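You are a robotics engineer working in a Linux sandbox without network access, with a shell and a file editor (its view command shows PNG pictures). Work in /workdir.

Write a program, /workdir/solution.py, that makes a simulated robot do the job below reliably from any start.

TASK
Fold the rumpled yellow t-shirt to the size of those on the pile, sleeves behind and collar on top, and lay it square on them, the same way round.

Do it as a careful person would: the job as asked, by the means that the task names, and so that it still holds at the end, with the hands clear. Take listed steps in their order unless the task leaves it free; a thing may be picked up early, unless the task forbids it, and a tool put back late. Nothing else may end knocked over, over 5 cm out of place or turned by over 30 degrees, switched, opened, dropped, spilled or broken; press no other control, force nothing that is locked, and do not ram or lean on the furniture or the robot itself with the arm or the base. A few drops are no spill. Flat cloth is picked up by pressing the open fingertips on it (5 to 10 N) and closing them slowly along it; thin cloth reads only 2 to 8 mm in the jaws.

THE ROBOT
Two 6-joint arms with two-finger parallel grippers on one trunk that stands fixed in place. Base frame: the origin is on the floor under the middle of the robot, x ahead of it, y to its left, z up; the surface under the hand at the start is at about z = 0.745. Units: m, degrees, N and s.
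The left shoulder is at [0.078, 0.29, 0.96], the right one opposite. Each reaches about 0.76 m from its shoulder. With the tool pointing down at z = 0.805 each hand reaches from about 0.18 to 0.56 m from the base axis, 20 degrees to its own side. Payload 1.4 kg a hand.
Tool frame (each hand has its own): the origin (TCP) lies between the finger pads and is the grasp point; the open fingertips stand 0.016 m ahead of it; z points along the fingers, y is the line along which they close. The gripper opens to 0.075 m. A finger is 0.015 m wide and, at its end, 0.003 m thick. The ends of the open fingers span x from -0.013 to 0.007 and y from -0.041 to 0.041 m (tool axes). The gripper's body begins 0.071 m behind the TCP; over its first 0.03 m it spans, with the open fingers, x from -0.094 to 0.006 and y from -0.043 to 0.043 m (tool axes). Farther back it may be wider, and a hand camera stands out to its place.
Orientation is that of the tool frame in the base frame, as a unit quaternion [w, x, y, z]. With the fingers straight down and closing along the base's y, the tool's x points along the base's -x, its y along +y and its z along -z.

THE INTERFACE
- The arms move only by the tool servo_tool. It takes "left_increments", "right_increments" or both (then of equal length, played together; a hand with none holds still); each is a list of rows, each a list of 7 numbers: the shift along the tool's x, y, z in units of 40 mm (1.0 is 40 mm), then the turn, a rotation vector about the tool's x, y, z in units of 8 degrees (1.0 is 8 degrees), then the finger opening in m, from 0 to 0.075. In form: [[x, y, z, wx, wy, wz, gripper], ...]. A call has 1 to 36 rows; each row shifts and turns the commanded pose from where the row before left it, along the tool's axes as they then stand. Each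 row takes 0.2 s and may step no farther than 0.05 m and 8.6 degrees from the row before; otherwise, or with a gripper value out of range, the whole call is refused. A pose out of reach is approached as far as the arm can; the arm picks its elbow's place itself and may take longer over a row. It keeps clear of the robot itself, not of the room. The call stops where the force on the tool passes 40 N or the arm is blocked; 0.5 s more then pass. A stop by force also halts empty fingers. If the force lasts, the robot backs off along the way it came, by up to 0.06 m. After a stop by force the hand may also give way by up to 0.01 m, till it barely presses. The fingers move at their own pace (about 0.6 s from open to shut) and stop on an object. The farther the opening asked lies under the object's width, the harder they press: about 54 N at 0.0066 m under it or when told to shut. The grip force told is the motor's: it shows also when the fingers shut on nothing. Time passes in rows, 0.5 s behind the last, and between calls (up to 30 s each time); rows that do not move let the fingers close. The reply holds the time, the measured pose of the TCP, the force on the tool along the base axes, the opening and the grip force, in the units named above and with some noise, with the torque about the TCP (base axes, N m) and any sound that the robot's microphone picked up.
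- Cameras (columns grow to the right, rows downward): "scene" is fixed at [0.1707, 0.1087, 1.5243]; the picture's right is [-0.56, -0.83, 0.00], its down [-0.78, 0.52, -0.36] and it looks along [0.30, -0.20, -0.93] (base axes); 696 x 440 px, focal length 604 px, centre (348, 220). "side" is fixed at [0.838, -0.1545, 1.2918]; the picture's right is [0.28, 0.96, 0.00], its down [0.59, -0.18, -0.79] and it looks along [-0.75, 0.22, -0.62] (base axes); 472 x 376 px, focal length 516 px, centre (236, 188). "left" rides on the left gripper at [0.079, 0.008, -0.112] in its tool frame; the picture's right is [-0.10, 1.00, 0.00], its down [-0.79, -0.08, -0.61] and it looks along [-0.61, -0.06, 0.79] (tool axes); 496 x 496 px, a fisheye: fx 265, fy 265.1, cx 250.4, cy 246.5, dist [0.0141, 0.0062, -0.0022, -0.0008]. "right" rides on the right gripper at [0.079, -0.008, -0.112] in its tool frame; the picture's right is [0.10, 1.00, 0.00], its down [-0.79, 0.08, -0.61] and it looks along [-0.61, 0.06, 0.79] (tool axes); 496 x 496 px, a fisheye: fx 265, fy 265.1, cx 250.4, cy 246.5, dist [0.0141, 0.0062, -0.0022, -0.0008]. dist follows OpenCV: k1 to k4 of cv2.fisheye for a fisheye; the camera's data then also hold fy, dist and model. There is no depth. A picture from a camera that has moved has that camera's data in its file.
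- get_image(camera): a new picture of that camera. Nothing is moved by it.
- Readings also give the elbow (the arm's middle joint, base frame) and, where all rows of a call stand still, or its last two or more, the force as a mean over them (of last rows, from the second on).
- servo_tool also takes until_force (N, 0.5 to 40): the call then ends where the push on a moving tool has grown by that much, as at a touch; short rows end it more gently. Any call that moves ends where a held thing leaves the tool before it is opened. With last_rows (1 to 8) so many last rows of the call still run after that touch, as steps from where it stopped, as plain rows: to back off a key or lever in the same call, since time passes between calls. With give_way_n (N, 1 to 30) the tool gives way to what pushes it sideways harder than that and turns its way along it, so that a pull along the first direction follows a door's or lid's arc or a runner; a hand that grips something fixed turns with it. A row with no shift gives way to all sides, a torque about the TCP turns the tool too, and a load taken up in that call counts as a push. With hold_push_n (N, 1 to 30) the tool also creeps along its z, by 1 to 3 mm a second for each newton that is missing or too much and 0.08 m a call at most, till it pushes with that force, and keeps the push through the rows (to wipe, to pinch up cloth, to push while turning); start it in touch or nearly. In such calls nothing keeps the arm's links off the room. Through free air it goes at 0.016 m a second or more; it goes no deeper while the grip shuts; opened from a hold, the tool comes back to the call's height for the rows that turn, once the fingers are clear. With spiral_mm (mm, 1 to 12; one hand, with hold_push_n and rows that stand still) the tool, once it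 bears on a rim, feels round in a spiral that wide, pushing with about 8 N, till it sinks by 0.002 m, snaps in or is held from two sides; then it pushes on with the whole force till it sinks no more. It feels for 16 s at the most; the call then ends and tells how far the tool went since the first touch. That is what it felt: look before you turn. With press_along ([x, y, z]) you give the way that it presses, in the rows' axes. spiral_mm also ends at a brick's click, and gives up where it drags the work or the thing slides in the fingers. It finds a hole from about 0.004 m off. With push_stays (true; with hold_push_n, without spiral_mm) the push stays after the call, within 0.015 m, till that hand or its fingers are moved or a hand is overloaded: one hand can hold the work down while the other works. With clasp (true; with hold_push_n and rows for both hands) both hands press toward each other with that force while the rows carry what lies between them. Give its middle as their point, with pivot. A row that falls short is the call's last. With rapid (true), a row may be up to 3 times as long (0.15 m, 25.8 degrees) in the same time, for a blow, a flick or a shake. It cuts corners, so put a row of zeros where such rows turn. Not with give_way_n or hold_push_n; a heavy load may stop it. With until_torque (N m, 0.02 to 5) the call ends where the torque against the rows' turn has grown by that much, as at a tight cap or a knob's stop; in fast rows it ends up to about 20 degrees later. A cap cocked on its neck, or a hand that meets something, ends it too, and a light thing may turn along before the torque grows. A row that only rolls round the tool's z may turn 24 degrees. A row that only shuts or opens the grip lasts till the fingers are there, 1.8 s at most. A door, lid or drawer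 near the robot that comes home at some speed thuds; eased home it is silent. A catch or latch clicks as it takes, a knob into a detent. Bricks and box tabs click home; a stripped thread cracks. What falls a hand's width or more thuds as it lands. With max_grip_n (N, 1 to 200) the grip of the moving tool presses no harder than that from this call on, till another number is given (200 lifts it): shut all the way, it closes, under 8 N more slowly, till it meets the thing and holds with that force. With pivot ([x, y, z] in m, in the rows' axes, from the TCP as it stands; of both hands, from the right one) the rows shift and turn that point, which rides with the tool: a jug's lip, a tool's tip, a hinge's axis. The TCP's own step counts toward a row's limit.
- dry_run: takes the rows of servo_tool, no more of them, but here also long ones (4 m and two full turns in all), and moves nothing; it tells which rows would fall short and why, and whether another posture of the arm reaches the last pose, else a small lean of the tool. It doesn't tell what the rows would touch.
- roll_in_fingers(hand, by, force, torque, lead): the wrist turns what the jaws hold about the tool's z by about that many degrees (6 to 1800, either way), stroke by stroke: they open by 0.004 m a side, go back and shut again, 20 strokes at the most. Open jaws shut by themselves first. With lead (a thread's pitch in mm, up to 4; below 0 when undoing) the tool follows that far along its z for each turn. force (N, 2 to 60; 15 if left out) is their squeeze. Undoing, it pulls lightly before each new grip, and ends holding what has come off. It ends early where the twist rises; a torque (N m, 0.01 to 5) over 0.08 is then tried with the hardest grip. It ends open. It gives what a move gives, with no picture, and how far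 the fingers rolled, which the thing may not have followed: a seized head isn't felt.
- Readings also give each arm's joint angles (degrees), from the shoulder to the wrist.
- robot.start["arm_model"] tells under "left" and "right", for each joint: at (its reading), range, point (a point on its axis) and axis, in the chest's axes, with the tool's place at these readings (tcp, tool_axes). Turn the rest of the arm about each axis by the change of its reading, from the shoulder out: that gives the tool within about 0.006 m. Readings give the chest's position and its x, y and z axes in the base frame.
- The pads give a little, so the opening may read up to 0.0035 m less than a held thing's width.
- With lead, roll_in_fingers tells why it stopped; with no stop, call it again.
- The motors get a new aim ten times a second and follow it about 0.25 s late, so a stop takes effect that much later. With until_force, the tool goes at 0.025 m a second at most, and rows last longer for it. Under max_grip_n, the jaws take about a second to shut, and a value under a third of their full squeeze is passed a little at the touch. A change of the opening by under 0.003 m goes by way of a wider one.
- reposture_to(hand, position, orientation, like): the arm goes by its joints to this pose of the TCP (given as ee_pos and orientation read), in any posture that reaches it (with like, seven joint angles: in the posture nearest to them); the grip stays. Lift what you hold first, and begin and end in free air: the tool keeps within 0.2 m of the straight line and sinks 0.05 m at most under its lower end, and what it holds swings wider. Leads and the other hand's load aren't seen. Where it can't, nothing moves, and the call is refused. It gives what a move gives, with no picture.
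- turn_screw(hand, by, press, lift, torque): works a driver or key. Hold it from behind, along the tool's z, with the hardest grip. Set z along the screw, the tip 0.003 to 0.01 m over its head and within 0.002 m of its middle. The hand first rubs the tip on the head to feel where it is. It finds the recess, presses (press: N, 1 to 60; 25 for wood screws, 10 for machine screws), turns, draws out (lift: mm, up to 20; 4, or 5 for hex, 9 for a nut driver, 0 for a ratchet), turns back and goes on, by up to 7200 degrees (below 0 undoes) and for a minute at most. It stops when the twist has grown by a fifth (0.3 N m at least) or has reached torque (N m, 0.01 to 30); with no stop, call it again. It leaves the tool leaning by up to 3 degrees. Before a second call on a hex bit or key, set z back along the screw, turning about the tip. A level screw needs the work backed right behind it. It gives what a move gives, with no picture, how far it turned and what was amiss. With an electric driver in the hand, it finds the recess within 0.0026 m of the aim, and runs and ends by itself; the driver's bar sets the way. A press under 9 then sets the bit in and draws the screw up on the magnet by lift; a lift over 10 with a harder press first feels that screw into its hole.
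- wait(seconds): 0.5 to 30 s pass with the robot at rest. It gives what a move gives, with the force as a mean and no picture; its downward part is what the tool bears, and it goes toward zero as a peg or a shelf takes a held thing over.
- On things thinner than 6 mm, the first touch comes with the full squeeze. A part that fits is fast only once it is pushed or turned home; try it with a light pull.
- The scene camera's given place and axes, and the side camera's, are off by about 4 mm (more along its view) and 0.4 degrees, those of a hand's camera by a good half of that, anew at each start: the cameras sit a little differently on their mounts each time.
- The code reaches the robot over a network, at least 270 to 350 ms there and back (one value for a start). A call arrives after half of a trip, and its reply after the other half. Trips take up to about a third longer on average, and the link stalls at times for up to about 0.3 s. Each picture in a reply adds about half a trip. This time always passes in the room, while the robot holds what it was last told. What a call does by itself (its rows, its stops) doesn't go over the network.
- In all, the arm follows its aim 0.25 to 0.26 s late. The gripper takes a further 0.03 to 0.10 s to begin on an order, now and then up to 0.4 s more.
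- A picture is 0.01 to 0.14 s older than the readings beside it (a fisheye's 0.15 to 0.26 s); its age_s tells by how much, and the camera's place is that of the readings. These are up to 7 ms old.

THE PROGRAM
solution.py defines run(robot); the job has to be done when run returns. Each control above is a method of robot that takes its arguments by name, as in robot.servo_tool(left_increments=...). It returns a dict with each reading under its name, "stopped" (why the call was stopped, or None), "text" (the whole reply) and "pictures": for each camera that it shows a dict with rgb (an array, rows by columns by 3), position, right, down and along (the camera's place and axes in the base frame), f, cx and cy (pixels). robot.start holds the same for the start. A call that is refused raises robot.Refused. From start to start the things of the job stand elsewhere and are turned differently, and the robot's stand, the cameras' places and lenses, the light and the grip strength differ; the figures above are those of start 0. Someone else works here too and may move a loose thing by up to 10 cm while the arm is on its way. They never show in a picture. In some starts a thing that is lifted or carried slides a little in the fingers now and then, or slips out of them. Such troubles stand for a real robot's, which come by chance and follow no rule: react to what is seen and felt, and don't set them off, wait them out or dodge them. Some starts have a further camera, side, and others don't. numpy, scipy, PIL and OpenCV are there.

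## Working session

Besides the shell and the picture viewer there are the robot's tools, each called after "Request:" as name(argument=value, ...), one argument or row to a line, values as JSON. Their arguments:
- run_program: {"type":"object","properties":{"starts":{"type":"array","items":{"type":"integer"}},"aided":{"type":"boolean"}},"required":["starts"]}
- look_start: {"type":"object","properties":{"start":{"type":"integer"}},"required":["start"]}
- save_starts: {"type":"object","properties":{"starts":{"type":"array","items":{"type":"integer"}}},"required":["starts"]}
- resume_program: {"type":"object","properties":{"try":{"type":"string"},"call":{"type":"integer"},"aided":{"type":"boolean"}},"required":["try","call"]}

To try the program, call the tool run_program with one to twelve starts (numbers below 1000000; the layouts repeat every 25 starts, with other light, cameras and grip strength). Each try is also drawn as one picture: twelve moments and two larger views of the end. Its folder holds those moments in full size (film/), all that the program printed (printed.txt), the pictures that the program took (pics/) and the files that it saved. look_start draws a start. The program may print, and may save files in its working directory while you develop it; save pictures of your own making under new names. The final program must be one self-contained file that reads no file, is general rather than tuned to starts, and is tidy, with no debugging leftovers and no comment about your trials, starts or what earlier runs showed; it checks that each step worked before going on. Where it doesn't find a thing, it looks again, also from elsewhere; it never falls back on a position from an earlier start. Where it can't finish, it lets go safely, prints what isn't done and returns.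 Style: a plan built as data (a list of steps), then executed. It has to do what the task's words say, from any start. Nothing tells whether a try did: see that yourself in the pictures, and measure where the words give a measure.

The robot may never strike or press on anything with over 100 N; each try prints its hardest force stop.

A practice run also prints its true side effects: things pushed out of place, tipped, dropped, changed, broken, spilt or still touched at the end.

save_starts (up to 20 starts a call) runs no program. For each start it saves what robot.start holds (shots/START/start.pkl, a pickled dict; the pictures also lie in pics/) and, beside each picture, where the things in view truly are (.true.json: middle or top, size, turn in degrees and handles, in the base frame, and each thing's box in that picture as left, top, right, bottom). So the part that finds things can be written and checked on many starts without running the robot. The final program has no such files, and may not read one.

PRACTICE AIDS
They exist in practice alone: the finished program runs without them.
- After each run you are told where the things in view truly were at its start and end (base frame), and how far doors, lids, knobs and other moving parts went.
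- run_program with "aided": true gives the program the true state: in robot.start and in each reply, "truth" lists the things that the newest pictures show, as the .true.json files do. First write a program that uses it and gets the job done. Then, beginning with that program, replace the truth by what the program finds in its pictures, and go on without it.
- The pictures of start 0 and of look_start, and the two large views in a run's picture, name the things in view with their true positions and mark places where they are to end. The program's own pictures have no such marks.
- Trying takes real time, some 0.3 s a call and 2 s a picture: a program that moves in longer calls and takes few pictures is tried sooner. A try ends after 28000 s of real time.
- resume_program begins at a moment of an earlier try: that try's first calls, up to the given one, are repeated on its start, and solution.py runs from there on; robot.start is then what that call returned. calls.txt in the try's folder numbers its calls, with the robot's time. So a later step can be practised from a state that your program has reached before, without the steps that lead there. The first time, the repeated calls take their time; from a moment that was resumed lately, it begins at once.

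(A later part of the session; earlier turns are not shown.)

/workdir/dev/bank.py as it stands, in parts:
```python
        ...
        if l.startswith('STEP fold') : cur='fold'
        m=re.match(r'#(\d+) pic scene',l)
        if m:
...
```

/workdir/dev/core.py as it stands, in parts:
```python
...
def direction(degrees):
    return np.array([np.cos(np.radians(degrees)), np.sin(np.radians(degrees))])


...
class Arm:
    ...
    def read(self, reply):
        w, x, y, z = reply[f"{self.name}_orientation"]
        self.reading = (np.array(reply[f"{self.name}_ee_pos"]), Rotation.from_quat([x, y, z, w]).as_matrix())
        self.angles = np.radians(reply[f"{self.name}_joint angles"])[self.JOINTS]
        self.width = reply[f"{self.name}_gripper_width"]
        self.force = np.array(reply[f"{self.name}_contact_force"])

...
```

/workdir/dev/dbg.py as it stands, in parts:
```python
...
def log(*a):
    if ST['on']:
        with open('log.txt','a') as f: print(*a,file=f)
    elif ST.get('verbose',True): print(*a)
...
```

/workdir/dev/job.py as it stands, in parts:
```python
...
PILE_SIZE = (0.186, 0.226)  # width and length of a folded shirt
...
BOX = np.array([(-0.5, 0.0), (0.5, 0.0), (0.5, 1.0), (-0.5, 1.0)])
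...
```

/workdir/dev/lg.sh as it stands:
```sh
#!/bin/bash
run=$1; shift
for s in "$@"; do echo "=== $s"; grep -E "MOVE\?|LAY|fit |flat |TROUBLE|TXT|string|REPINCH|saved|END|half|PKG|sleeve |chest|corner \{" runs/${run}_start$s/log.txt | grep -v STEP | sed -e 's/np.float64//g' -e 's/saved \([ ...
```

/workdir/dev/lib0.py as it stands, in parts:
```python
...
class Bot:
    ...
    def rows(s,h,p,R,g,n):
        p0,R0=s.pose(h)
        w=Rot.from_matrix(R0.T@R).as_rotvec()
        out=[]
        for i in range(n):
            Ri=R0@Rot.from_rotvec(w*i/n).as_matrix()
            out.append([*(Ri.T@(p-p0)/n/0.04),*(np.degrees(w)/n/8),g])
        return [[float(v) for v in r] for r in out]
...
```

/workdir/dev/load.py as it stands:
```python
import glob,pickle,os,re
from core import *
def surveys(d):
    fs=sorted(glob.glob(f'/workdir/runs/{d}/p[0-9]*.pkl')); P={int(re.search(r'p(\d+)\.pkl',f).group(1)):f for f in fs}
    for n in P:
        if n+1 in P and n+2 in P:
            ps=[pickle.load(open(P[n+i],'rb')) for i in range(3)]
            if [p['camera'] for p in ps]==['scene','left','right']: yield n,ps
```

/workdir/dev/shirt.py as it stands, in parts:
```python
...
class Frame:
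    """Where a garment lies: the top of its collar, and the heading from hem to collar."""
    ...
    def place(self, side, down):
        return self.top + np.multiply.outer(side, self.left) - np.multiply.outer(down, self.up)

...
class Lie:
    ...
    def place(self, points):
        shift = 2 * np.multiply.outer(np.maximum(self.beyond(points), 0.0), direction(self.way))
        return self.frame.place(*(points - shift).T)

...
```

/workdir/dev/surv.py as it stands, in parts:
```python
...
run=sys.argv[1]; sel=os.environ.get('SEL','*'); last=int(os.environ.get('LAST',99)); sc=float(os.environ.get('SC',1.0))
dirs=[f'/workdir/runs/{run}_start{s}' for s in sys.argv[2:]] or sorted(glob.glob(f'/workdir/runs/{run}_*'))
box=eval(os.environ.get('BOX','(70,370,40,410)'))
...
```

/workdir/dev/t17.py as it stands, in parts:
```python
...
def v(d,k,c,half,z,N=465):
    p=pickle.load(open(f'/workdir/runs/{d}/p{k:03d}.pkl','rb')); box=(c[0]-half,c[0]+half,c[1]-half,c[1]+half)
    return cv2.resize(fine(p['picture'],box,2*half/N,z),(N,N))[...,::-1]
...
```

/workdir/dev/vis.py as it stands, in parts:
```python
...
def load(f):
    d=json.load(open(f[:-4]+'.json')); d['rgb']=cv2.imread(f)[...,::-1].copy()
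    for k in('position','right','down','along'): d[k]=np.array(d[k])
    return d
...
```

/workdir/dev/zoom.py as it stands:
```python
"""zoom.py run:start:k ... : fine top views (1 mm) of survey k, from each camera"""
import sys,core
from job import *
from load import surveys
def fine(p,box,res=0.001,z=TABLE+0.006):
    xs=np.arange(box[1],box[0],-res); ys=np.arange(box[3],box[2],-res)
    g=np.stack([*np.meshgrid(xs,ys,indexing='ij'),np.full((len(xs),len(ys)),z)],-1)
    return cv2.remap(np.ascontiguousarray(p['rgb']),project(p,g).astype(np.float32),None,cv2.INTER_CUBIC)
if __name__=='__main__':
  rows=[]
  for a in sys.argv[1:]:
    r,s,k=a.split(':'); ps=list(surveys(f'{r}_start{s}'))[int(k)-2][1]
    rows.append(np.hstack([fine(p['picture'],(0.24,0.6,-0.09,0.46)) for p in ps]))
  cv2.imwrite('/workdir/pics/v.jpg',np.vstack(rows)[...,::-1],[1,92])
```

Request:
run_program(
  starts=[125,126,127,128,129,130,131,132,133,134,135,136],
  aided=true,
)

```text
start 125: the program ran to its end; ended at 339 s after 140 calls; force stops 0; side effects: none; picture: runs/030_start125/film.png
truly, at the start (base frame, m): small yellow t-shirt middle [0.385, 0.145, 0.779], its own corners (two of the hem, then the upper outer ends) [[0.317, 0.145, 0.747], [0.374, 0.146, 0.746], [0.415, 0.051, 0.746], [0.327, 0.227, 0.751]], the middle of its top edge [0.477, 0.139, 0.746], 21% lying open; folded red t-shirt middle [0.363, -0.279, 0.776], turned -106.0 degrees; folded blue t-shirt middle [0.361, -0.275, 0.755], turned -109.0 degrees
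truly, at the end (base frame, m): small yellow t-shirt middle [0.358, 0.146, 0.753], its own corners (two of the hem, then the upper outer ends) [[0.261, 0.397, 0.75], [0.331, 0.131, 0.753], [0.32, -0.08, 0.75], [0.569, 0.237, 0.748]], the middle of its top edge [0.465, -0.002, 0.747], 67% lying open; folded red t-shirt middle [0.363, -0.279, 0.776], turned -106.0 degrees; folded blue t-shirt middle [0.361, -0.275, 0.755], turned -109.0 degrees
Stopped, as the shirt did not come to lie flat in time. Not done: lay the shirt out flat, face down; fold the hem's corners in; fold the sleeves in; tuck in what stands out; fold the hem up to the collar; look at the pile again; turn the shirt over onto the pile; check the result.

start 126: the program ran to its end; ended at 279 s after 122 calls; force stops 0; side effects: none; picture: runs/030_start126/film.png
truly, at the start (base frame, m): small yellow t-shirt middle [0.386, 0.139, 0.779], its own corners (two of the hem, then the upper outer ends) [[0.377, 0.102, 0.747], [0.364, 0.159, 0.747], [0.374, 0.238, 0.746], [0.441, 0.103, 0.746]], the middle of its top edge [0.38, 0.17, 0.803], 19% lying open; folded red t-shirt middle [0.408, -0.277, 0.776], turned -73.0 degrees; folded blue t-shirt middle [0.406, -0.27, 0.755], turned -75.0 degrees
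truly, at the end (base frame, m): small yellow t-shirt middle [0.388, -0.299, 0.802], its own corners (two of the hem, then the upper outer ends) [[0.428, -0.233, 0.79], [0.445, -0.323, 0.79], [0.394, -0.336, 0.801], [0.401, -0.243, 0.809]], the middle of its top edge [0.525, -0.261, 0.786], 31% lying open; folded red t-shirt middle [0.408, -0.277, 0.776], turned -73.0 degrees; folded blue t-shirt middle [0.406, -0.27, 0.755], turned -75.0 degrees
The shirt lies folded on the pile.

start 127: the program ran to its end; ended at 343 s after 149 calls; force stops 0; side effects: none; picture: runs/030_start127/film.png
truly, at the start (base frame, m): small yellow t-shirt middle [0.385, 0.145, 0.779], its own corners (two of the hem, then the upper outer ends) [[0.317, 0.146, 0.747], [0.373, 0.146, 0.746], [0.415, 0.051, 0.746], [0.327, 0.227, 0.751]], the middle of its top edge [0.477, 0.14, 0.746], 21% lying open; folded red t-shirt middle [0.336, -0.274, 0.776], turned -91.0 degrees; folded blue t-shirt middle [0.334, -0.273, 0.755], turned -94.0 degrees
truly, at the end (base frame, m): small yellow t-shirt middle [0.389, 0.205, 0.754], its own corners (two of the hem, then the upper outer ends) [[0.362, 0.208, 0.767], [0.31, 0.422, 0.758], [0.407, 0.122, 0.755], [0.566, 0.084, 0.752]], the middle of its top edge [0.322, 0.015, 0.754], 51% lying open; folded red t-shirt middle [0.336, -0.274, 0.776], turned -91.0 degrees; folded blue t-shirt middle [0.334, -0.273, 0.755], turned -94.0 degrees
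Stopped, as the shirt did not come to lie flat in time. Not done: lay the shirt out flat, face down; fold the hem's corners in; fold the sleeves in; tuck in what stands out; fold the hem up to the collar; look at the pile again; turn the shirt over onto the pile; check the result.

start 128: the program ran to its end; ended at 347 s after 143 calls; force stops 0; side effects: none; picture: runs/030_start128/film.png
truly, at the start (base frame, m): small yellow t-shirt middle [0.385, 0.145, 0.779], its own corners (two of the hem, then the upper outer ends) [[0.317, 0.145, 0.747], [0.374, 0.146, 0.746], [0.415, 0.051, 0.746], [0.327, 0.227, 0.751]], the middle of its top edge [0.477, 0.139, 0.746], 21% lying open; folded red t-shirt middle [0.36, -0.289, 0.776], turned -93.0 degrees; folded blue t-shirt middle [0.358, -0.289, 0.755], turned -96.0 degrees
truly, at the end (base frame, m): small yellow t-shirt middle [0.33, 0.162, 0.761], its own corners (two of the hem, then the upper outer ends) [[0.352, -0.009, 0.753], [0.363, -0.04, 0.747], [0.468, 0.24, 0.752], [0.38, 0.206, 0.762]], the middle of its top edge [0.264, 0.351, 0.748], 37% lying open; folded red t-shirt middle [0.36, -0.289, 0.776], turned -93.0 degrees; folded blue t-shirt middle [0.358, -0.289, 0.755], turned -96.0 degrees
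Stopped, as the shirt did not come to lie flat in time. Not done: lay the shirt out flat, face down; fold the hem's corners in; fold the sleeves in; tuck in what stands out; fold the hem up to the collar; look at the pile again; turn the shirt over onto the pile; check the result.

start 129: the program ran to its end; ended at 267 s after 119 calls; force stops 0; side effects: none; picture: runs/030_start129/film.png
truly, at the start (base frame, m): small yellow t-shirt middle [0.386, 0.14, 0.779], its own corners (two of the hem, then the upper outer ends) [[0.377, 0.102, 0.747], [0.364, 0.159, 0.747], [0.374, 0.239, 0.746], [0.441, 0.103, 0.746]], the middle of its top edge [0.38, 0.171, 0.803], 19% lying open; folded red t-shirt middle [0.357, -0.272, 0.776], turned -85.0 degrees; folded blue t-shirt middle [0.357, -0.266, 0.755], turned -87.0 degrees
truly, at the end (base frame, m): small yellow t-shirt middle [0.332, -0.286, 0.802], its own corners (two of the hem, then the upper outer ends) [[0.385, -0.177, 0.787], [0.374, -0.32, 0.789], [0.382, -0.322, 0.789], [0.371, -0.298, 0.802]], the middle of its top edge [0.466, -0.26, 0.788], 33% lying open; folded red t-shirt middle [0.357, -0.272, 0.776], turned -85.0 degrees; folded blue t-shirt middle [0.357, -0.266, 0.755], turned -87.0 degrees
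The shirt lies folded on the pile.

start 130: the program ran to its end; ended at 335 s after 135 calls; force stops 0; side effects: none; picture: runs/030_start130/film.png
truly, at the start (base frame, m): small yellow t-shirt middle [0.436, 0.14, 0.779], its own corners (two of the hem, then the upper outer ends) [[0.427, 0.102, 0.747], [0.414, 0.159, 0.747], [0.424, 0.239, 0.746], [0.491, 0.103, 0.746]], the middle of its top edge [0.43, 0.171, 0.803], 19% lying open; folded red t-shirt middle [0.435, -0.286, 0.776], turned -91.0 degrees; folded blue t-shirt middle [0.433, -0.285, 0.755], turned -93.0 degrees
truly, at the end (base frame, m): small yellow t-shirt middle [0.441, 0.163, 0.757], its own corners (two of the hem, then the upper outer ends) [[0.277, -0.026, 0.749], [0.568, 0.024, 0.756], [0.608, 0.325, 0.746], [0.358, 0.12, 0.746]], the middle of its top edge [0.501, 0.251, 0.747], 53% lying open; folded red t-shirt middle [0.435, -0.286, 0.776], turned -91.0 degrees; folded blue t-shirt middle [0.433, -0.285, 0.755], turned -93.0 degrees
Stopped, as the shirt did not come to lie flat in time. Not done: lay the shirt out flat, face down; fold the hem's corners in; fold the sleeves in; tuck in what stands out; fold the hem up to the collar; look at the pile again; turn the shirt over onto the pile; check the result.

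start 131: the program ran to its end; ended at 301 s after 118 calls; force stops 0; side effects: none; picture: runs/030_start131/film.png
truly, at the start (base frame, m): small yellow t-shirt middle [0.375, 0.135, 0.779], its own corners (two of the hem, then the upper outer ends) [[0.443, 0.134, 0.747], [0.387, 0.134, 0.746], [0.345, 0.229, 0.746], [0.433, 0.053, 0.751]], the middle of its top edge [0.283, 0.14, 0.746], 21% lying open; folded red t-shirt middle [0.405, -0.286, 0.776], turned -84.0 degrees; folded blue t-shirt middle [0.405, -0.28, 0.755], turned -87.0 degrees
truly, at the end (base frame, m): small yellow t-shirt middle [0.445, 0.102, 0.755], its own corners (two of the hem, then the upper outer ends) [[0.64, 0.067, 0.76], [0.641, 0.046, 0.773], [0.381, 0.152, 0.769], [0.386, 0.115, 0.759]], the middle of its top edge [0.247, 0.149, 0.747], 45% lying open; folded red t-shirt middle [0.405, -0.286, 0.776], turned -84.0 degrees; folded blue t-shirt middle [0.405, -0.28, 0.755], turned -87.0 degrees
Could not fold the sleeves in: the sleeves did not stay folded in. Trying again.

start 132: the program ran to its end; ended at 42 s after 27 calls; force stops 0; side effects: none; picture: runs/030_start132/film.png
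truly, at the start (base frame, m): small yellow t-shirt middle [0.374, 0.14, 0.779], its own corners (two of the hem, then the upper outer ends) [[0.383, 0.177, 0.747], [0.396, 0.12, 0.747], [0.386, 0.041, 0.746], [0.319, 0.177, 0.746]], the middle of its top edge [0.38, 0.109, 0.803], 19% lying open; folded red t-shirt middle [0.399, -0.279, 0.776], turned -104.0 degrees; folded blue t-shirt middle [0.398, -0.277, 0.755], turned -107.0 degrees
truly, at the end (base frame, m): small yellow t-shirt middle [0.374, 0.14, 0.779], its own corners (two of the hem, then the upper outer ends) [[0.383, 0.177, 0.747], [0.396, 0.12, 0.747], [0.386, 0.041, 0.746], [0.319, 0.177, 0.746]], the middle of its top edge [0.38, 0.109, 0.803], 19% lying open; folded red t-shirt middle [0.399, -0.279, 0.776], turned -104.0 degrees; folded blue t-shirt middle [0.398, -0.277, 0.755], turned -107.0 degrees
Stopped, as the pile is nowhere to be seen. Not done: find the pile; lay the shirt out flat, face down; fold the hem's corners in; fold the sleeves in; tuck in what stands out; fold the hem up to the collar; look at the pile again; turn the shirt over onto the pile; check the result.

start 133: the program ran to its end; ended at 324 s after 143 calls; force stops 0; side effects: none; picture: runs/030_start133/film.png
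truly, at the start (base frame, m): small yellow t-shirt middle [0.385, 0.145, 0.779], its own corners (two of the hem, then the upper outer ends) [[0.317, 0.145, 0.747], [0.374, 0.146, 0.746], [0.415, 0.051, 0.746], [0.327, 0.227, 0.751]], the middle of its top edge [0.477, 0.139, 0.746], 21% lying open; folded red t-shirt middle [0.369, -0.274, 0.776], turned -97.0 degrees; folded blue t-shirt middle [0.367, -0.276, 0.755], turned -100.0 degrees
truly, at the end (base frame, m): small yellow t-shirt middle [0.338, -0.275, 0.802], its own corners (two of the hem, then the upper outer ends) [[0.389, -0.251, 0.789], [0.382, -0.367, 0.797], [0.383, -0.3, 0.788], [0.399, -0.264, 0.812]], the middle of its top edge [0.485, -0.282, 0.787], 30% lying open; folded red t-shirt middle [0.369, -0.274, 0.776], turned -97.0 degrees; folded blue t-shirt middle [0.367, -0.276, 0.755], turned -100.0 degrees
Stopped, as ["it is not of the pile's size"]. Not done: check the result.

start 134: the program ran to its end; ended at 289 s after 128 calls; force stops 1, the hardest at 40 N; side effects: none; picture: runs/030_start134/film.png
truly, at the start (base frame, m): small yellow t-shirt middle [0.374, 0.14, 0.779], its own corners (two of the hem, then the upper outer ends) [[0.383, 0.177, 0.747], [0.396, 0.12, 0.747], [0.386, 0.041, 0.746], [0.319, 0.177, 0.746]], the middle of its top edge [0.38, 0.109, 0.803], 19% lying open; folded red t-shirt middle [0.327, -0.272, 0.776], turned -92.0 degrees; folded blue t-shirt middle [0.325, -0.271, 0.755], turned -95.0 degrees
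truly, at the end (base frame, m): small yellow t-shirt middle [0.303, -0.29, 0.803], its own corners (two of the hem, then the upper outer ends) [[0.321, -0.261, 0.789], [0.381, -0.339, 0.788], [0.336, -0.284, 0.792], [0.356, -0.269, 0.787]], the middle of its top edge [0.444, -0.287, 0.787], 30% lying open; folded red t-shirt middle [0.327, -0.272, 0.776], turned -92.0 degrees; folded blue t-shirt middle [0.325, -0.271, 0.755], turned -95.0 degrees
A pinch was cut short: stopped in row 16 (left hand): the force on the tool passed its limit at 40 N (the readings are from after the stop); the commanded pose is now the measured one
Stopped, as ["it is off the pile's edges"]. Not done: check the result.

start 135: the program ran to its end; ended at 311 s after 136 calls; force stops 0; side effects: none; picture: runs/030_start135/film.png
truly, at the start (base frame, m): small yellow t-shirt middle [0.374, 0.14, 0.779], its own corners (two of the hem, then the upper outer ends) [[0.383, 0.177, 0.747], [0.396, 0.12, 0.747], [0.386, 0.041, 0.746], [0.319, 0.177, 0.746]], the middle of its top edge [0.38, 0.109, 0.803], 19% lying open; folded red t-shirt middle [0.353, -0.275, 0.776], turned -81.0 degrees; folded blue t-shirt middle [0.353, -0.266, 0.755], turned -83.0 degrees
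truly, at the end (base frame, m): small yellow t-shirt middle [0.338, -0.29, 0.801], its own corners (two of the hem, then the upper outer ends) [[0.366, -0.234, 0.79], [0.351, -0.329, 0.807], [0.39, -0.32, 0.788], [0.367, -0.223, 0.789]], the middle of its top edge [0.482, -0.258, 0.777], 33% lying open; folded red t-shirt middle [0.353, -0.275, 0.776], turned -81.0 degrees; folded blue t-shirt middle [0.353, -0.266, 0.755], turned -83.0 degrees
Stopped, as ["it is not of the pile's size"]. Not done: check the result.

start 136: the program ran to its end; ended at 265 s after 118 calls; force stops 0; side effects: none; picture: runs/030_start136/film.png
truly, at the start (base frame, m): small yellow t-shirt middle [0.375, 0.135, 0.779], its own corners (two of the hem, then the upper outer ends) [[0.443, 0.134, 0.747], [0.387, 0.134, 0.746], [0.345, 0.229, 0.746], [0.433, 0.053, 0.751]], the middle of its top edge [0.283, 0.14, 0.746], 21% lying open; folded red t-shirt middle [0.368, -0.281, 0.776], turned -86.0 degrees; folded blue t-shirt middle [0.369, -0.276, 0.755], turned -89.0 degrees
truly, at the end (base frame, m): small yellow t-shirt middle [0.342, -0.295, 0.8], its own corners (two of the hem, then the upper outer ends) [[0.387, -0.259, 0.799], [0.386, -0.351, 0.789], [0.4, -0.347, 0.801], [0.368, -0.303, 0.811]], the middle of its top edge [0.475, -0.264, 0.788], 33% lying open; folded red t-shirt middle [0.368, -0.281, 0.776], turned -86.0 degrees; folded blue t-shirt middle [0.369, -0.276, 0.755], turned -89.0 degrees
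A pinch was cut short: stopped in row 12 (left hand): the held thing left the tool; the commanded pose is now the measured one
The shirt lies folded on the pile.
```

```bash
cd /workdir; sed -i 's/PKG|sleeve |chest|corner \\{/PKG|  side |chest|bulges/' dev/lg.sh; sed -i "s/-e 's\/np.float64\/\/g'/-e 's\/np.float64\/\/g' -e 's\/Package(frame=\/\/' -e 's\/ {[^}]*(hem[^}]*}\/\/' -e 's\/ {[^}]*(cuff[^}]*}\/\/'/" dev/lg.sh; W=200 dev/lg.sh 030 125 126 127 128 129 130 131 132 133 134 135 136
```

```text
=== 125
[1]
[2] MOVE? string {left: [0.314, 0.24]}
[3] string 0.224 MOVE? string {left: [0.524, 0.346]}
[4] string 0.392 MOVE? ends {left: [0.29, 0.428], right: [0.516, 0.108]} LAY ends 0.341
[5] MOVE? apex {left: [0.272, 0.354], right: [0.436, 0.23]}
[6] string 0.41 MOVE? ends {left: [0.322, 0.432], right: [0.466, 0.048]} LAY ends 0.45
[7] fit 0.87 0.092 -42 130 0.07 {(hem, 1): [0.275, 0.378], (cuff, 1): [0.575, 0.295], (cuff, -1): [0.272, -0.062]} 0 MOVE? cuffs {left: [0.575, 0.295], right: [0.272, -0.062]} LAY cuffs 0.444
[8] fit 0.93 0.104 179 272 0.08 {(hem, 1): [0.588, -0.0], (hem, -1): [0.583, 0.299], (cuff, 1): [0.283, -0.075], (cuff, -1): [0.273, 0.372]} 3 MOVE? away {left: [0.583, 0.299], right: [0.588, -0.0]} LAY away 0.312
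[9] flat 0.923 0.986 0.97 0.139 ([0.232, 0.142 ]), head=(167.682)) 23 MOVE? aside {left: [0.686, 0.199], right: [0.606, -0.096]} LAY aside 0.31
[10] MOVE? away {left: [0.283, -0.021], right: [0.568, 0.014]} LAY away 0.253
[11] flat 0.787 0.943 0.784 0.117 ([0.252, 0.181]), head=(157.295)) 0 MOVE? away {left: [0.69, 0.156], right: [0.628, -0.059]}
[12] string 0.472 MOVE? ends {left: [0.31, 0.422], right: [0.486, -0.016]} LAY ends 0.484
[13] 
=== 126
[1]
[2] MOVE? string {left: [0.49, 0.134]}
[3] string 0.393 MOVE? ends {left: [0.264, 0.44], right: [0.51, 0.134]} LAY ends 0.371
[4] MOVE? apex {left: [0.282, 0.36], right: [0.508, 0.058]} LAY apex 0.361
[5] flat 0.784 0.852 0.829 0.115 ([0.347, 0.347]), head=(95.929)) 11 fit 0.95 0.115 98 -6 0.1 {(hem, -1): [0.551, -0.059], (cuff, -1): [0.597, 0.257]} 11 MOVE? side {left: [0.597, 0.257], right: [0.551, -0.059]} LAY side 0.339
[6] flat 0.905 0.944 0.914 0.134 ([0.515, 0.351]), head=(75.727)) 0 fit 0.93 0.134 76 0 1.0 {(hem, 1): [0.272, -0.015], (hem, -1): [0.572, -0.076], (cuff, 1): [0.257, 0.284], (cuff, -1): [0.694, 0.149]} 0 MOVE? away {left: [0.572, -0.076], right: [0.272, -0.015]} LAY away 0.284
[7] flat 0.903 0.969 0.959 0.136 ([0.236, 0.157]), head=(166.736)) 0 side left 0.38 0.155 side right 0.38 0.16
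[8] side left 0.145 0.178 side right 0.145 0.166
[9] chest 0.871 bulges {} bulges {} PKG ([0.242 , 0.155]), head=(168.674)), size=((0.171), (0.427)), share=(0.948), jut=(0.008)) half 0.054
[10] PKG ([0.248, 0.154]), head=(170.181)), size=((0.185), (0.228)), share=(0.936), jut=(0.005))
[11] [12]
[13] [14] END ([ 0.530, -0.261]), head=(15.147)), size=((0.186), (0.244)), share=(0.945), jut=(0.009)) off 0.02 print 19 red 1 Frame(top=array([ 0.513, -0.245]), head=(18.248)) 
=== 127
[1]
[2] MOVE? string {left: [0.312, 0.25]}
[3] string 0.237 MOVE? string {left: [0.554, 0.344]}
[4] string 0.413 MOVE? ends {left: [0.286, 0.414], right: [0.488, 0.054]} LAY ends 0.415
[5] fit 0.84 0.104 -45 143 0.11 {} 1 MOVE? apex {left: [0.282, 0.358], right: [0.58, 0.238]} MOVE? apex {left: [0.58, 0.238], right: [0.284, -0.08]} LAY apex 0.404
[6] fit 0.89 0.104 -180 272 0.09 {(hem, 1): [0.598, 0.007], (hem, -1): [0.587, 0.287], (cuff, 1): [0.286, -0.065], (cuff, -1): [0.26, 0.357]} 9 MOVE? aside {left: [0.587, 0.287], right: [0.598, 0.007]} LAY aside 0.284
[7] MOVE? apex {left: [0.616, 0.336], right: [0.302, -0.016]} LAY apex 0.489
[8] fit 0.95 0.091 43 49 0.06 {(hem, -1): [0.292, -0.101], (cuff, 1): [0.325, 0.387], (cuff, -1): [0.556, 0.039]} 0 MOVE? cuffs {left: [0.325, 0.387], right: [0.556, 0.039]} LAY cuffs 0.397
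[9] fit 0.92 0.109 174 277 0.1 {(hem, 1): [0.595, -0.024], (hem, -1): [0.627, 0.285], (cuff, 1): [0.294, -0.046], (cuff, -1): [0.385, 0.358]} 7 MOVE? aside {left: [0.627, 0.285], right: [0.595, -0.024]} LAY aside 0.311
[10] MOVE? away {left: [0.293, -0.001], right: [0.58, 0.016]} LAY away 0.256
[11] MOVE? away {left: [0.701, 0.163], right: [0.627, -0.075]} LAY away 0.255
[12] MOVE? away {left: [0.664, 0.18], right: [0.619, -0.081]} LAY away 0.255
[13] flat 0.799 0.966 0.839 0.121 ([0.228 , 0.122]), head=(173.140)) 0 fit 0.92 0.121 168 176 0.12 {(hem, 1): [0.623, -0.081], (cuff, 1): [0.368, -0.048]} 0 MOVE? apex {left: [0.328, 0.282], right: [0.208, 0.084]} MOVE? string {left: [0.623, -0.081]}
[14] 
=== 128
[1]
[2] MOVE? string {left: [0.314, 0.244]}
[3] string 0.228 MOVE? string {left: [0.53, 0.332]}
[4] string 0.423 MOVE? ends {left: [0.314, 0.442], right: [0.378, 0.024]} LAY ends 0.397
[5] fit 0.85 0.094 -177 282 0.05 {} 0 MOVE? apex {left: [0.208, 0.406], right: [0.54, 0.15]} MOVE? apex {left: [0.54, 0.15], right: [0.286, -0.04]} LAY apex 0.281
[6] fit 0.85 0.106 89 93 0.12 {} 21 MOVE? apex {left: [0.64, 0.318], right: [0.28, 0.012]} LAY apex 0.485
[7] fit 0.87 0.086 -39 132 0.05 {(hem, 1): [0.251, 0.417], (cuff, 1): [0.55, 0.29]} 0 MOVE? side {left: [0.251, 0.417], right: [0.55, 0.29]} MOVE? apex {left: [0.562, 0.274], right: [0.278, -0.072]} LAY apex 0.445
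[8] fit 0.94 0.103 178 271 0.07 {(hem, 1): [0.551, -0.009], (hem, -1): [0.581, 0.295], (cuff, 1): [0.278, -0.085], (cuff, -1): [0.274, 0.405]} 0 MOVE? away {left: [0.581, 0.294], right: [0.55, -0.01]} LAY away 0.309
[9] flat 0.911 0.975 0.957 0.14 ([0.230, 0.155 ]), head=(165.923)) 26 MOVE? aside {left: [0.687, 0.194], right: [0.607, -0.103]} LAY aside 0.296
[10] MOVE? away {left: [0.289, -0.011], right: [0.566, 0.012]} LAY away 0.259
[11] fit 0.88 0.099 164 179 0.07 {(hem, 1): [0.629, -0.075], (cuff, 1): [0.348, -0.037]} 0 MOVE? apex {left: [0.246, 0.156], right: [0.334, -0.028]}
[12] string 0.452 MOVE? ends {left: [0.326, 0.416], right: [0.508, 0.002]} LAY ends 0.454
[13] 
=== 129
[1]
[2] MOVE? string {left: [0.292, 0.206]}
[3] string 0.237 MOVE? string {left: [0.516, 0.326]}
[4] string 0.463 MOVE? ends {left: [0.268, 0.434], right: [0.526, 0.05]} LAY ends 0.436
[5] fit 0.92 0.099 179 268 0.07 {(hem, 1): [0.556, -0.013], (hem, -1): [0.562, 0.291], (cuff, 1): [0.268, -0.101], (cuff, -1): [0.283, 0.367]} 0 MOVE? away {left: [0.561, 0.291], right: [0.556, -0.013]} LAY away 0.303
[6] flat 0.94 0.994 0.952 0.144 ([0.221 , 0.143]), head=(167.167)) 0 side left 0.38 0.16 side right 0.38 0.161
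[7] side left 0.145 0.211 side right 0.145 0.18
[8] chest 0.803 bulges {left: 0.299} side left 0.299 0.107
[9] bulges {} PKG ([0.243, 0.137]), head=(169.068)), size=((0.174), (0.417)), share=(0.922), jut=(0.014)) half 0.054
[10] PKG ([0.248, 0.143 ]), head=(168.517)), size=((0.191), (0.227)), share=(0.915), jut=(0.016))
[11] [12]
[13] [14] END ([ 0.471, -0.259]), head=(7.718)), size=((0.202), (0.242)), share=(0.904), jut=(0.009)) off 0.019 print 21 red 0 Frame(top=array([ 0.466, -0.255]), head=(5.977)) 
=== 130
[1]
[2] MOVE? string {left: [0.552, 0.122]}
[3] string 0.346 MOVE? string {left: [0.284, 0.126]}
[4] string 0.389 MOVE? string {left: [0.384, 0.06]}
[5] string 0.364 MOVE? string {left: [0.476, 0.098]}
[6] string 0.411 MOVE? ends {left: [0.332, 0.454], right: [0.418, 0.052]} LAY ends 0.419
[7] MOVE? apex {left: [0.48, 0.152], right: [0.306, -0.056]} LAY apex 0.294
[8] fit 0.87 0.098 -170 352 0.08 {(hem, 1): [0.628, 0.117], (hem, -1): [0.608, 0.294], (cuff, -1): [0.295, 0.311]} 0 MOVE? side {left: [0.295, 0.311], right: [0.608, 0.294]} MOVE? apex {left: [0.638, 0.054], right: [0.282, -0.006]} LAY apex 0.392
[9] fit 0.93 0.089 -100 193 0.03 {(hem, 1): [0.463, 0.361], (cuff, 1): [0.484, 0.044]} 0 MOVE? side {left: [0.463, 0.361], right: [0.484, 0.044]} LAY side 0.312
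[10] flat 0.918 0.976 0.919 0.136 ([ 0.481, -0.088]), head=(-75.588)) 0 fit 0.95 0.136 -76 0 1.0 {(hem, 1): [0.54, 0.326], (hem, -1): [0.241, 0.287], (cuff, 1): [0.684, 0.094], (cuff, -1): [0.253, -0.022]} 0 MOVE? away {left: [0.242, 0.289], right: [0.54, 0.326]} MOVE? cuffs {left: [0.684, 0.094], right: [0.253, -0.022]} LAY cuffs 0.444
[11] fit 0.94 0.104 179 273 0.08 {(hem, 1): [0.555, -0.027], (hem, -1): [0.571, 0.279], (cuff, 1): [0.27, -0.068], (cuff, -1): [0.262, 0.381]} 0 MOVE? away {left: [0.571, 0.279], right: [0.555, -0.027]} LAY away 0.308
[12] flat 0.915 0.984 0.953 0.141 ([0.218 , 0.135]), head=(168.095)) 26 MOVE? aside {left: [0.676, 0.196], right: [0.609, -0.102]} LAY aside 0.302
[13] 
=== 131
[1]
[2] MOVE? string {left: [0.29, 0.21]}
[3] string 0.302 MOVE? string {left: [0.524, 0.2]}
[4] string 0.428 MOVE? ends {left: [0.312, 0.426], right: [0.434, 0.016]} LAY ends 0.436
[5] MOVE? apex {left: [0.494, 0.19], right: [0.286, -0.036]} LAY apex 0.271
[6] flat 0.807 0.917 0.825 0.117 ([0.646, 0.127]), head=(-7.571)) 25 fit 0.9 0.117 2 1 0.13 {(hem, -1): [0.26, 0.022], (cuff, -1): [0.535, -0.043]} 25 MOVE? side {left: [0.26, 0.022], right: [0.535, -0.043]} LAY side 0.327
[7] flat 0.85 0.959 0.758 0.125 ([ 0.514, -0.066]), head=(-75.142)) 25 fit 0.94 0.125 -77 77 0.17 {(hem, -1): [0.268, 0.29], (cuff, 1): [0.717, 0.115], (cuff, -1): [0.267, 0.014]} 25 MOVE? cuffs {left: [0.717, 0.115], right: [0.267, 0.014]} LAY cuffs 0.452
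[8] fit 0.96 0.106 179 272 0.07 {(hem, 1): [0.565, -0.001], (hem, -1): [0.567, 0.309], (cuff, 1): [0.29, -0.085], (cuff, -1): [0.278, 0.399]} 0 MOVE? away {left: [0.567, 0.309], right: [0.565, -0.001]} LAY away 0.304
[9] flat 0.925 0.993 0.935 0.144 ([0.221, 0.149]), head=(165.762)) 0 side left 0.38 0.159 side right 0.38 0.162
[10] side left 0.145 0.188 side right 0.145 0.166
[11] chest 0.742 TROUBLE the sleeves did not stay folded in 
=== 132
[1]
[2] 
=== 133
[1]
[2] MOVE? string {left: [0.476, 0.082]}
[3] string 0.439 MOVE? ends {left: [0.304, 0.418], right: [0.41, -0.008]} LAY ends 0.455
[4] fit 0.9 0.096 44 45 0.06 {(hem, -1): [0.283, -0.093], (cuff, -1): [0.581, 0.044]} 0 MOVE? side {left: [0.581, 0.044], right: [0.283, -0.093]} LAY side 0.333
[5] flat 0.928 0.984 0.891 0.139 ([0.514, 0.353]), head=(71.001)) 24 fit 0.96 0.139 71 0 1.0 {(hem, 1): [0.265, -0.014], (hem, -1): [0.521, -0.088], (cuff, 1): [0.245, 0.305], (cuff, -1): [0.699, 0.145]} 24 MOVE? away {left: [0.265, -0.015], right: [0.521, -0.088]} LAY away 0.272
[6] flat 0.799 0.956 0.862 0.117 ([0.239, 0.144]), head=(166.903)) 0 MOVE? away {left: [0.683, 0.186], right: [0.628, -0.076]} LAY away 0.261
[7] flat 0.863 0.983 0.877 0.127 ([0.220, 0.138]), head=(171.170)) 0 MOVE? away {left: [0.664, 0.196], right: [0.616, -0.077]} LAY away 0.27
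[8] flat 0.899 0.98 0.925 0.138 ([0.216, 0.160]), head=(164.033)) 0 side left 0.38 0.157 side right 0.38 0.147
[9] side left 0.145 0.169 side right 0.145 0.168
[10] chest 0.841 bulges {left: 0.294} side left 0.294 0.106
[11] bulges {} PKG ([0.228, 0.157]), head=(166.448)), size=((0.173), (0.431)), share=(0.921), jut=(0.012)) half 0.051
[12] PKG ([0.225, 0.161]), head=(164.281)), size=((0.176), (0.237)), share=(0.916), jut=(0.015))
[13] [14]
[15] [16] END ([ 0.486, -0.288]), head=(-3.851)), size=((0.173), (0.255)), share=(0.905), jut=(0.012)) off 0.023 print 25 red 0 Frame(top=array([ 0.476, -0.288]), head=(-6.458)) 
=== 134
[1]
[2] MOVE? string {left: [0.47, 0.084]}
[3] string 0.344 MOVE? string {left: [0.45, 0.134]}
[4] string 0.487 MOVE? ends {left: [0.274, 0.436], right: [0.45, -0.018]} LAY ends 0.5
[5] fit 0.95 0.096 40 49 0.06 {(hem, -1): [0.265, -0.131], (cuff, 1): [0.294, 0.39], (cuff, -1): [0.569, -0.001]} 24 MOVE? cuffs {left: [0.294, 0.39], right: [0.569, -0.001]} TXT [stopped in row 16 (left hand): the force on the tool passed its limit at 40 N (the readings are from after the stop); the commanded pose is now the measured one] REPINCH [left, right] LAY cuffs 0.455
[6] flat 0.762 0.611 0.952 0.113 ([0.158 , 0.147]), head=(176.062)) 0 fit 0.94 0.113 177 272 0.1 {(hem, 1): [0.578, -0.038], (hem, -1): [0.584, 0.268], (cuff, 1): [0.251, -0.096], (cuff, -1): [0.277, 0.395]} 0 MOVE? away {left: [0.584, 0.268], right: [0.578, -0.038]} LAY away 0.308
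[7] flat 0.92 0.98 0.961 0.141 ([0.225, 0.156 ]), head=(165.671)) 0 side left 0.38 0.161 side right 0.38 0.161
[8] side left 0.145 0.176 side right 0.145 0.178
[9] chest 0.794 bulges {} bulges {} PKG ([0.236 , 0.150]), head=(168.357)), size=((0.156), (0.429)), share=(0.922), jut=(0.010)) half 0.043
[10] PKG ([0.244, 0.146]), head=(170.783)), size=((0.163), (0.229)), share=(0.937), jut=(0.014))
[11] [12]
[13] [14] END ([ 0.450, -0.297]), head=(0.552)), size=((0.178), (0.250)), share=(0.899), jut=(0.011)) off 0.031 print 21 red 3 Frame(top=array([ 0.438, -0.278]), head=(-1.379)) 
=== 135
[1]
[2] MOVE? string {left: [0.412, 0.042]}
[3] string 0.453 MOVE? ends {left: [0.296, 0.426], right: [0.602, 0.092]} LAY ends 0.432
[4] fit 0.88 0.093 40 40 0.06 {(hem, -1): [0.241, -0.097], (cuff, -1): [0.541, 0.012]} 0 MOVE? side {left: [0.541, 0.012], right: [0.241, -0.097]} LAY side 0.342
[5] flat 0.864 0.933 0.807 0.127 ([0.527, 0.355 ]), head=(69.671)) 25 fit 0.89 0.127 70 0 1.0 {(hem, 1): [0.269, 0.009], (hem, -1): [0.493, -0.068], (cuff, 1): [0.264, 0.32], (cuff, -1): [0.71, 0.155]} 25 MOVE? away {left: [0.27, 0.007], right: [0.493, -0.068]} LAY away 0.242
[6] flat 0.785 0.922 0.826 0.115 ([0.237, 0.151]), head=(163.343)) 0 MOVE? away {left: [0.687, 0.18], right: [0.632, -0.056]} LAY away 0.288
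[7] flat 0.858 0.976 0.928 0.126 ([0.225, 0.111]), head=(171.472)) 0 MOVE? away {left: [0.671, 0.195], right: [0.597, -0.097]} LAY away 0.302
[8] flat 0.915 0.984 0.966 0.136 ([0.230, 0.135]), head=(168.038)) 0 side left 0.38 0.164 side right 0.38 0.162
[9] side left 0.145 0.172 side right 0.145 0.199
[10] chest 0.861 bulges {} bulges {} PKG ([0.248, 0.128]), head=(170.439)), size=((0.178), (0.417)), share=(0.927), jut=(0.009)) half 0.055
[11] PKG ([0.247, 0.123]), head=(171.468)), size=((0.186), (0.236)), share=(0.922), jut=(0.009))
[12] [13]
[14] [15] END ([ 0.491, -0.269]), head=(7.335)), size=((0.183), (0.256)), share=(0.922), jut=(0.013)) off 0.024 print 25 red 1 Frame(top=array([ 0.469, -0.259]), head=(10.260)) 
=== 136
[1]
[2] MOVE? string {left: [0.292, 0.22]}
[3] string 0.384 MOVE? string {left: [0.51, 0.1]}
[4] string 0.46 MOVE? ends {left: [0.31, 0.442], right: [0.382, -0.012]} TXT [stopped in row 12 (left hand): the held thing left the tool; the commanded pose is now the measured one] REPINCH [left, right] LAY ends 0.469
[5] flat 0.762 0.621 0.967 0.111 ([0.171, 0.142]), head=(-177.328)) 0 fit 0.95 0.111 -177 269 0.1 {(hem, 1): [0.597, 0.014], (hem, -1): [0.58, 0.312], (cuff, 1): [0.288, -0.105], (cuff, -1): [0.283, 0.386]} 0 MOVE? away {left: [0.58, 0.312], right: [0.597, 0.014]} LAY away 0.3
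[6] flat 0.907 0.971 0.952 0.137 ([0.229, 0.149 ]), head=(165.359)) 0 side left 0.38 0.159 side right 0.38 0.159
[7] side left 0.145 0.194 side right 0.145 0.173
[8] chest 0.854 bulges {} bulges {} PKG ([0.243, 0.148 ]), head=(166.449)), size=((0.171), (0.424)), share=(0.908), jut=(0.010)) half 0.045
[9] PKG ([0.246, 0.138]), head=(169.512)), size=((0.182), (0.234)), share=(0.931), jut=(0.008))
[10] [11]
[12] [13] END ([ 0.483, -0.274]), head=(6.344)), size=((0.197), (0.246)), share=(0.937), jut=(0.007)) off 0.02 print 24 red 0 Frame(top=array([ 0.479, -0.271]), head=(4.181)) 
```

```bash
cd /workdir/dev; cat > fin.py <<'EOF'
"""fin.py run start...: flat, corners, strip, package, end of each try"""
import sys,os,pickle,re,glob
from job import *
from zoom import fine
run=sys.argv[1]; rows=[]; N=int(os.environ.get('N',320))
def view(d,k,c,half,z,pile=None):
    p=pickle.load(open(f'{d}/p{k:03d}.pkl','rb')); box=(c[0]-half,c[0]+half,c[1]-half,c[1]+half); res=2*half/N
    im=cv2.resize(fine(p['picture'],box,res,z),(N,N))
    px=lambda q:(int((box[3]-q[1])/res),int((box[1]-q[0])/res))
    if pile:
        for q in pile.place(*(BOX*PILE_SIZE).T): cv2.drawMarker(im,px(q),(0,255,255),cv2.MARKER_CROSS,9)
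    cv2.putText(im,f"{d.split('start')[-1]}:{k}",(3,14),0,0.45,(0,255,0),1); return im
for s in sys.argv[2:]:
    d=f'/workdir/runs/{run}_start{s}'; L=open(d+'/log.txt').read()
    def before(step,cam):
        i=L.rfind('STEP '+step); m=re.findall(r'#(\d+) pic '+cam,L[:i]) if i>=0 else []
        return int(m[-1]) if m else None
    def after(step,cam):
        i=L.rfind('STEP '+step); m=re.findall(r'#(\d+) pic '+cam,L[i:]) if i>=0 else []
        return int(m[0]) if m else None
    pile=re.findall(r'pile [\d.]+ Frame\(top=array\(\[ *([-\d.]+) *, *([-\d.]+) *\]\), head=np.float64\(([-\d.]+)',L)
    ims=[(before("fold the hem's",'left'),(0.44,0.1),0.27,0.75),(after("fold the hem's",'left'),(0.44,0.1),0.27,0.75),(before('fold the hem up','left') or after('fold the sleeves','left'),(0.44,0.1),0.27,0.755),(after('fold the hem up','left'),(0.35,0.13),0.16,0.765)]
    if pile:
        x,y,h=map(float,pile[-1]); c=np.array([x,y])-0.112*direction(h)
        i=L.rfind('STEP check'); ks=re.findall(r'#(\d+) pic right',L[i:]) if i>0 else []
        ims+=[(int(k),c,0.16,0.802,Frame(np.array([x,y]),h)) for k in ks[-2:]]
    if os.environ.get('END'): ims=ims[4:]
    row=[view(d,*a) if a[0] else np.zeros((N,N,3),np.uint8) for a in ims]
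    rows.append(np.hstack(row+[np.zeros((N,N,3),np.uint8)]*((2 if os.environ.get('END') else 6)-len(row))))
if os.environ.get('END'):
    k=int(os.environ['END']); rows+=[np.zeros_like(rows[0])]*(-len(rows)%k); rows=[np.hstack(rows[i:i+k]) for i in range(0,len(rows),k)]
cv2.imwrite('/workdir/pics/v.jpg',np.vstack(rows)[...,::-1],[1,92])
EOF
N=290 python3 fin.py 030 126 129 131 133 134 135 136
```

```text
(no output)
```

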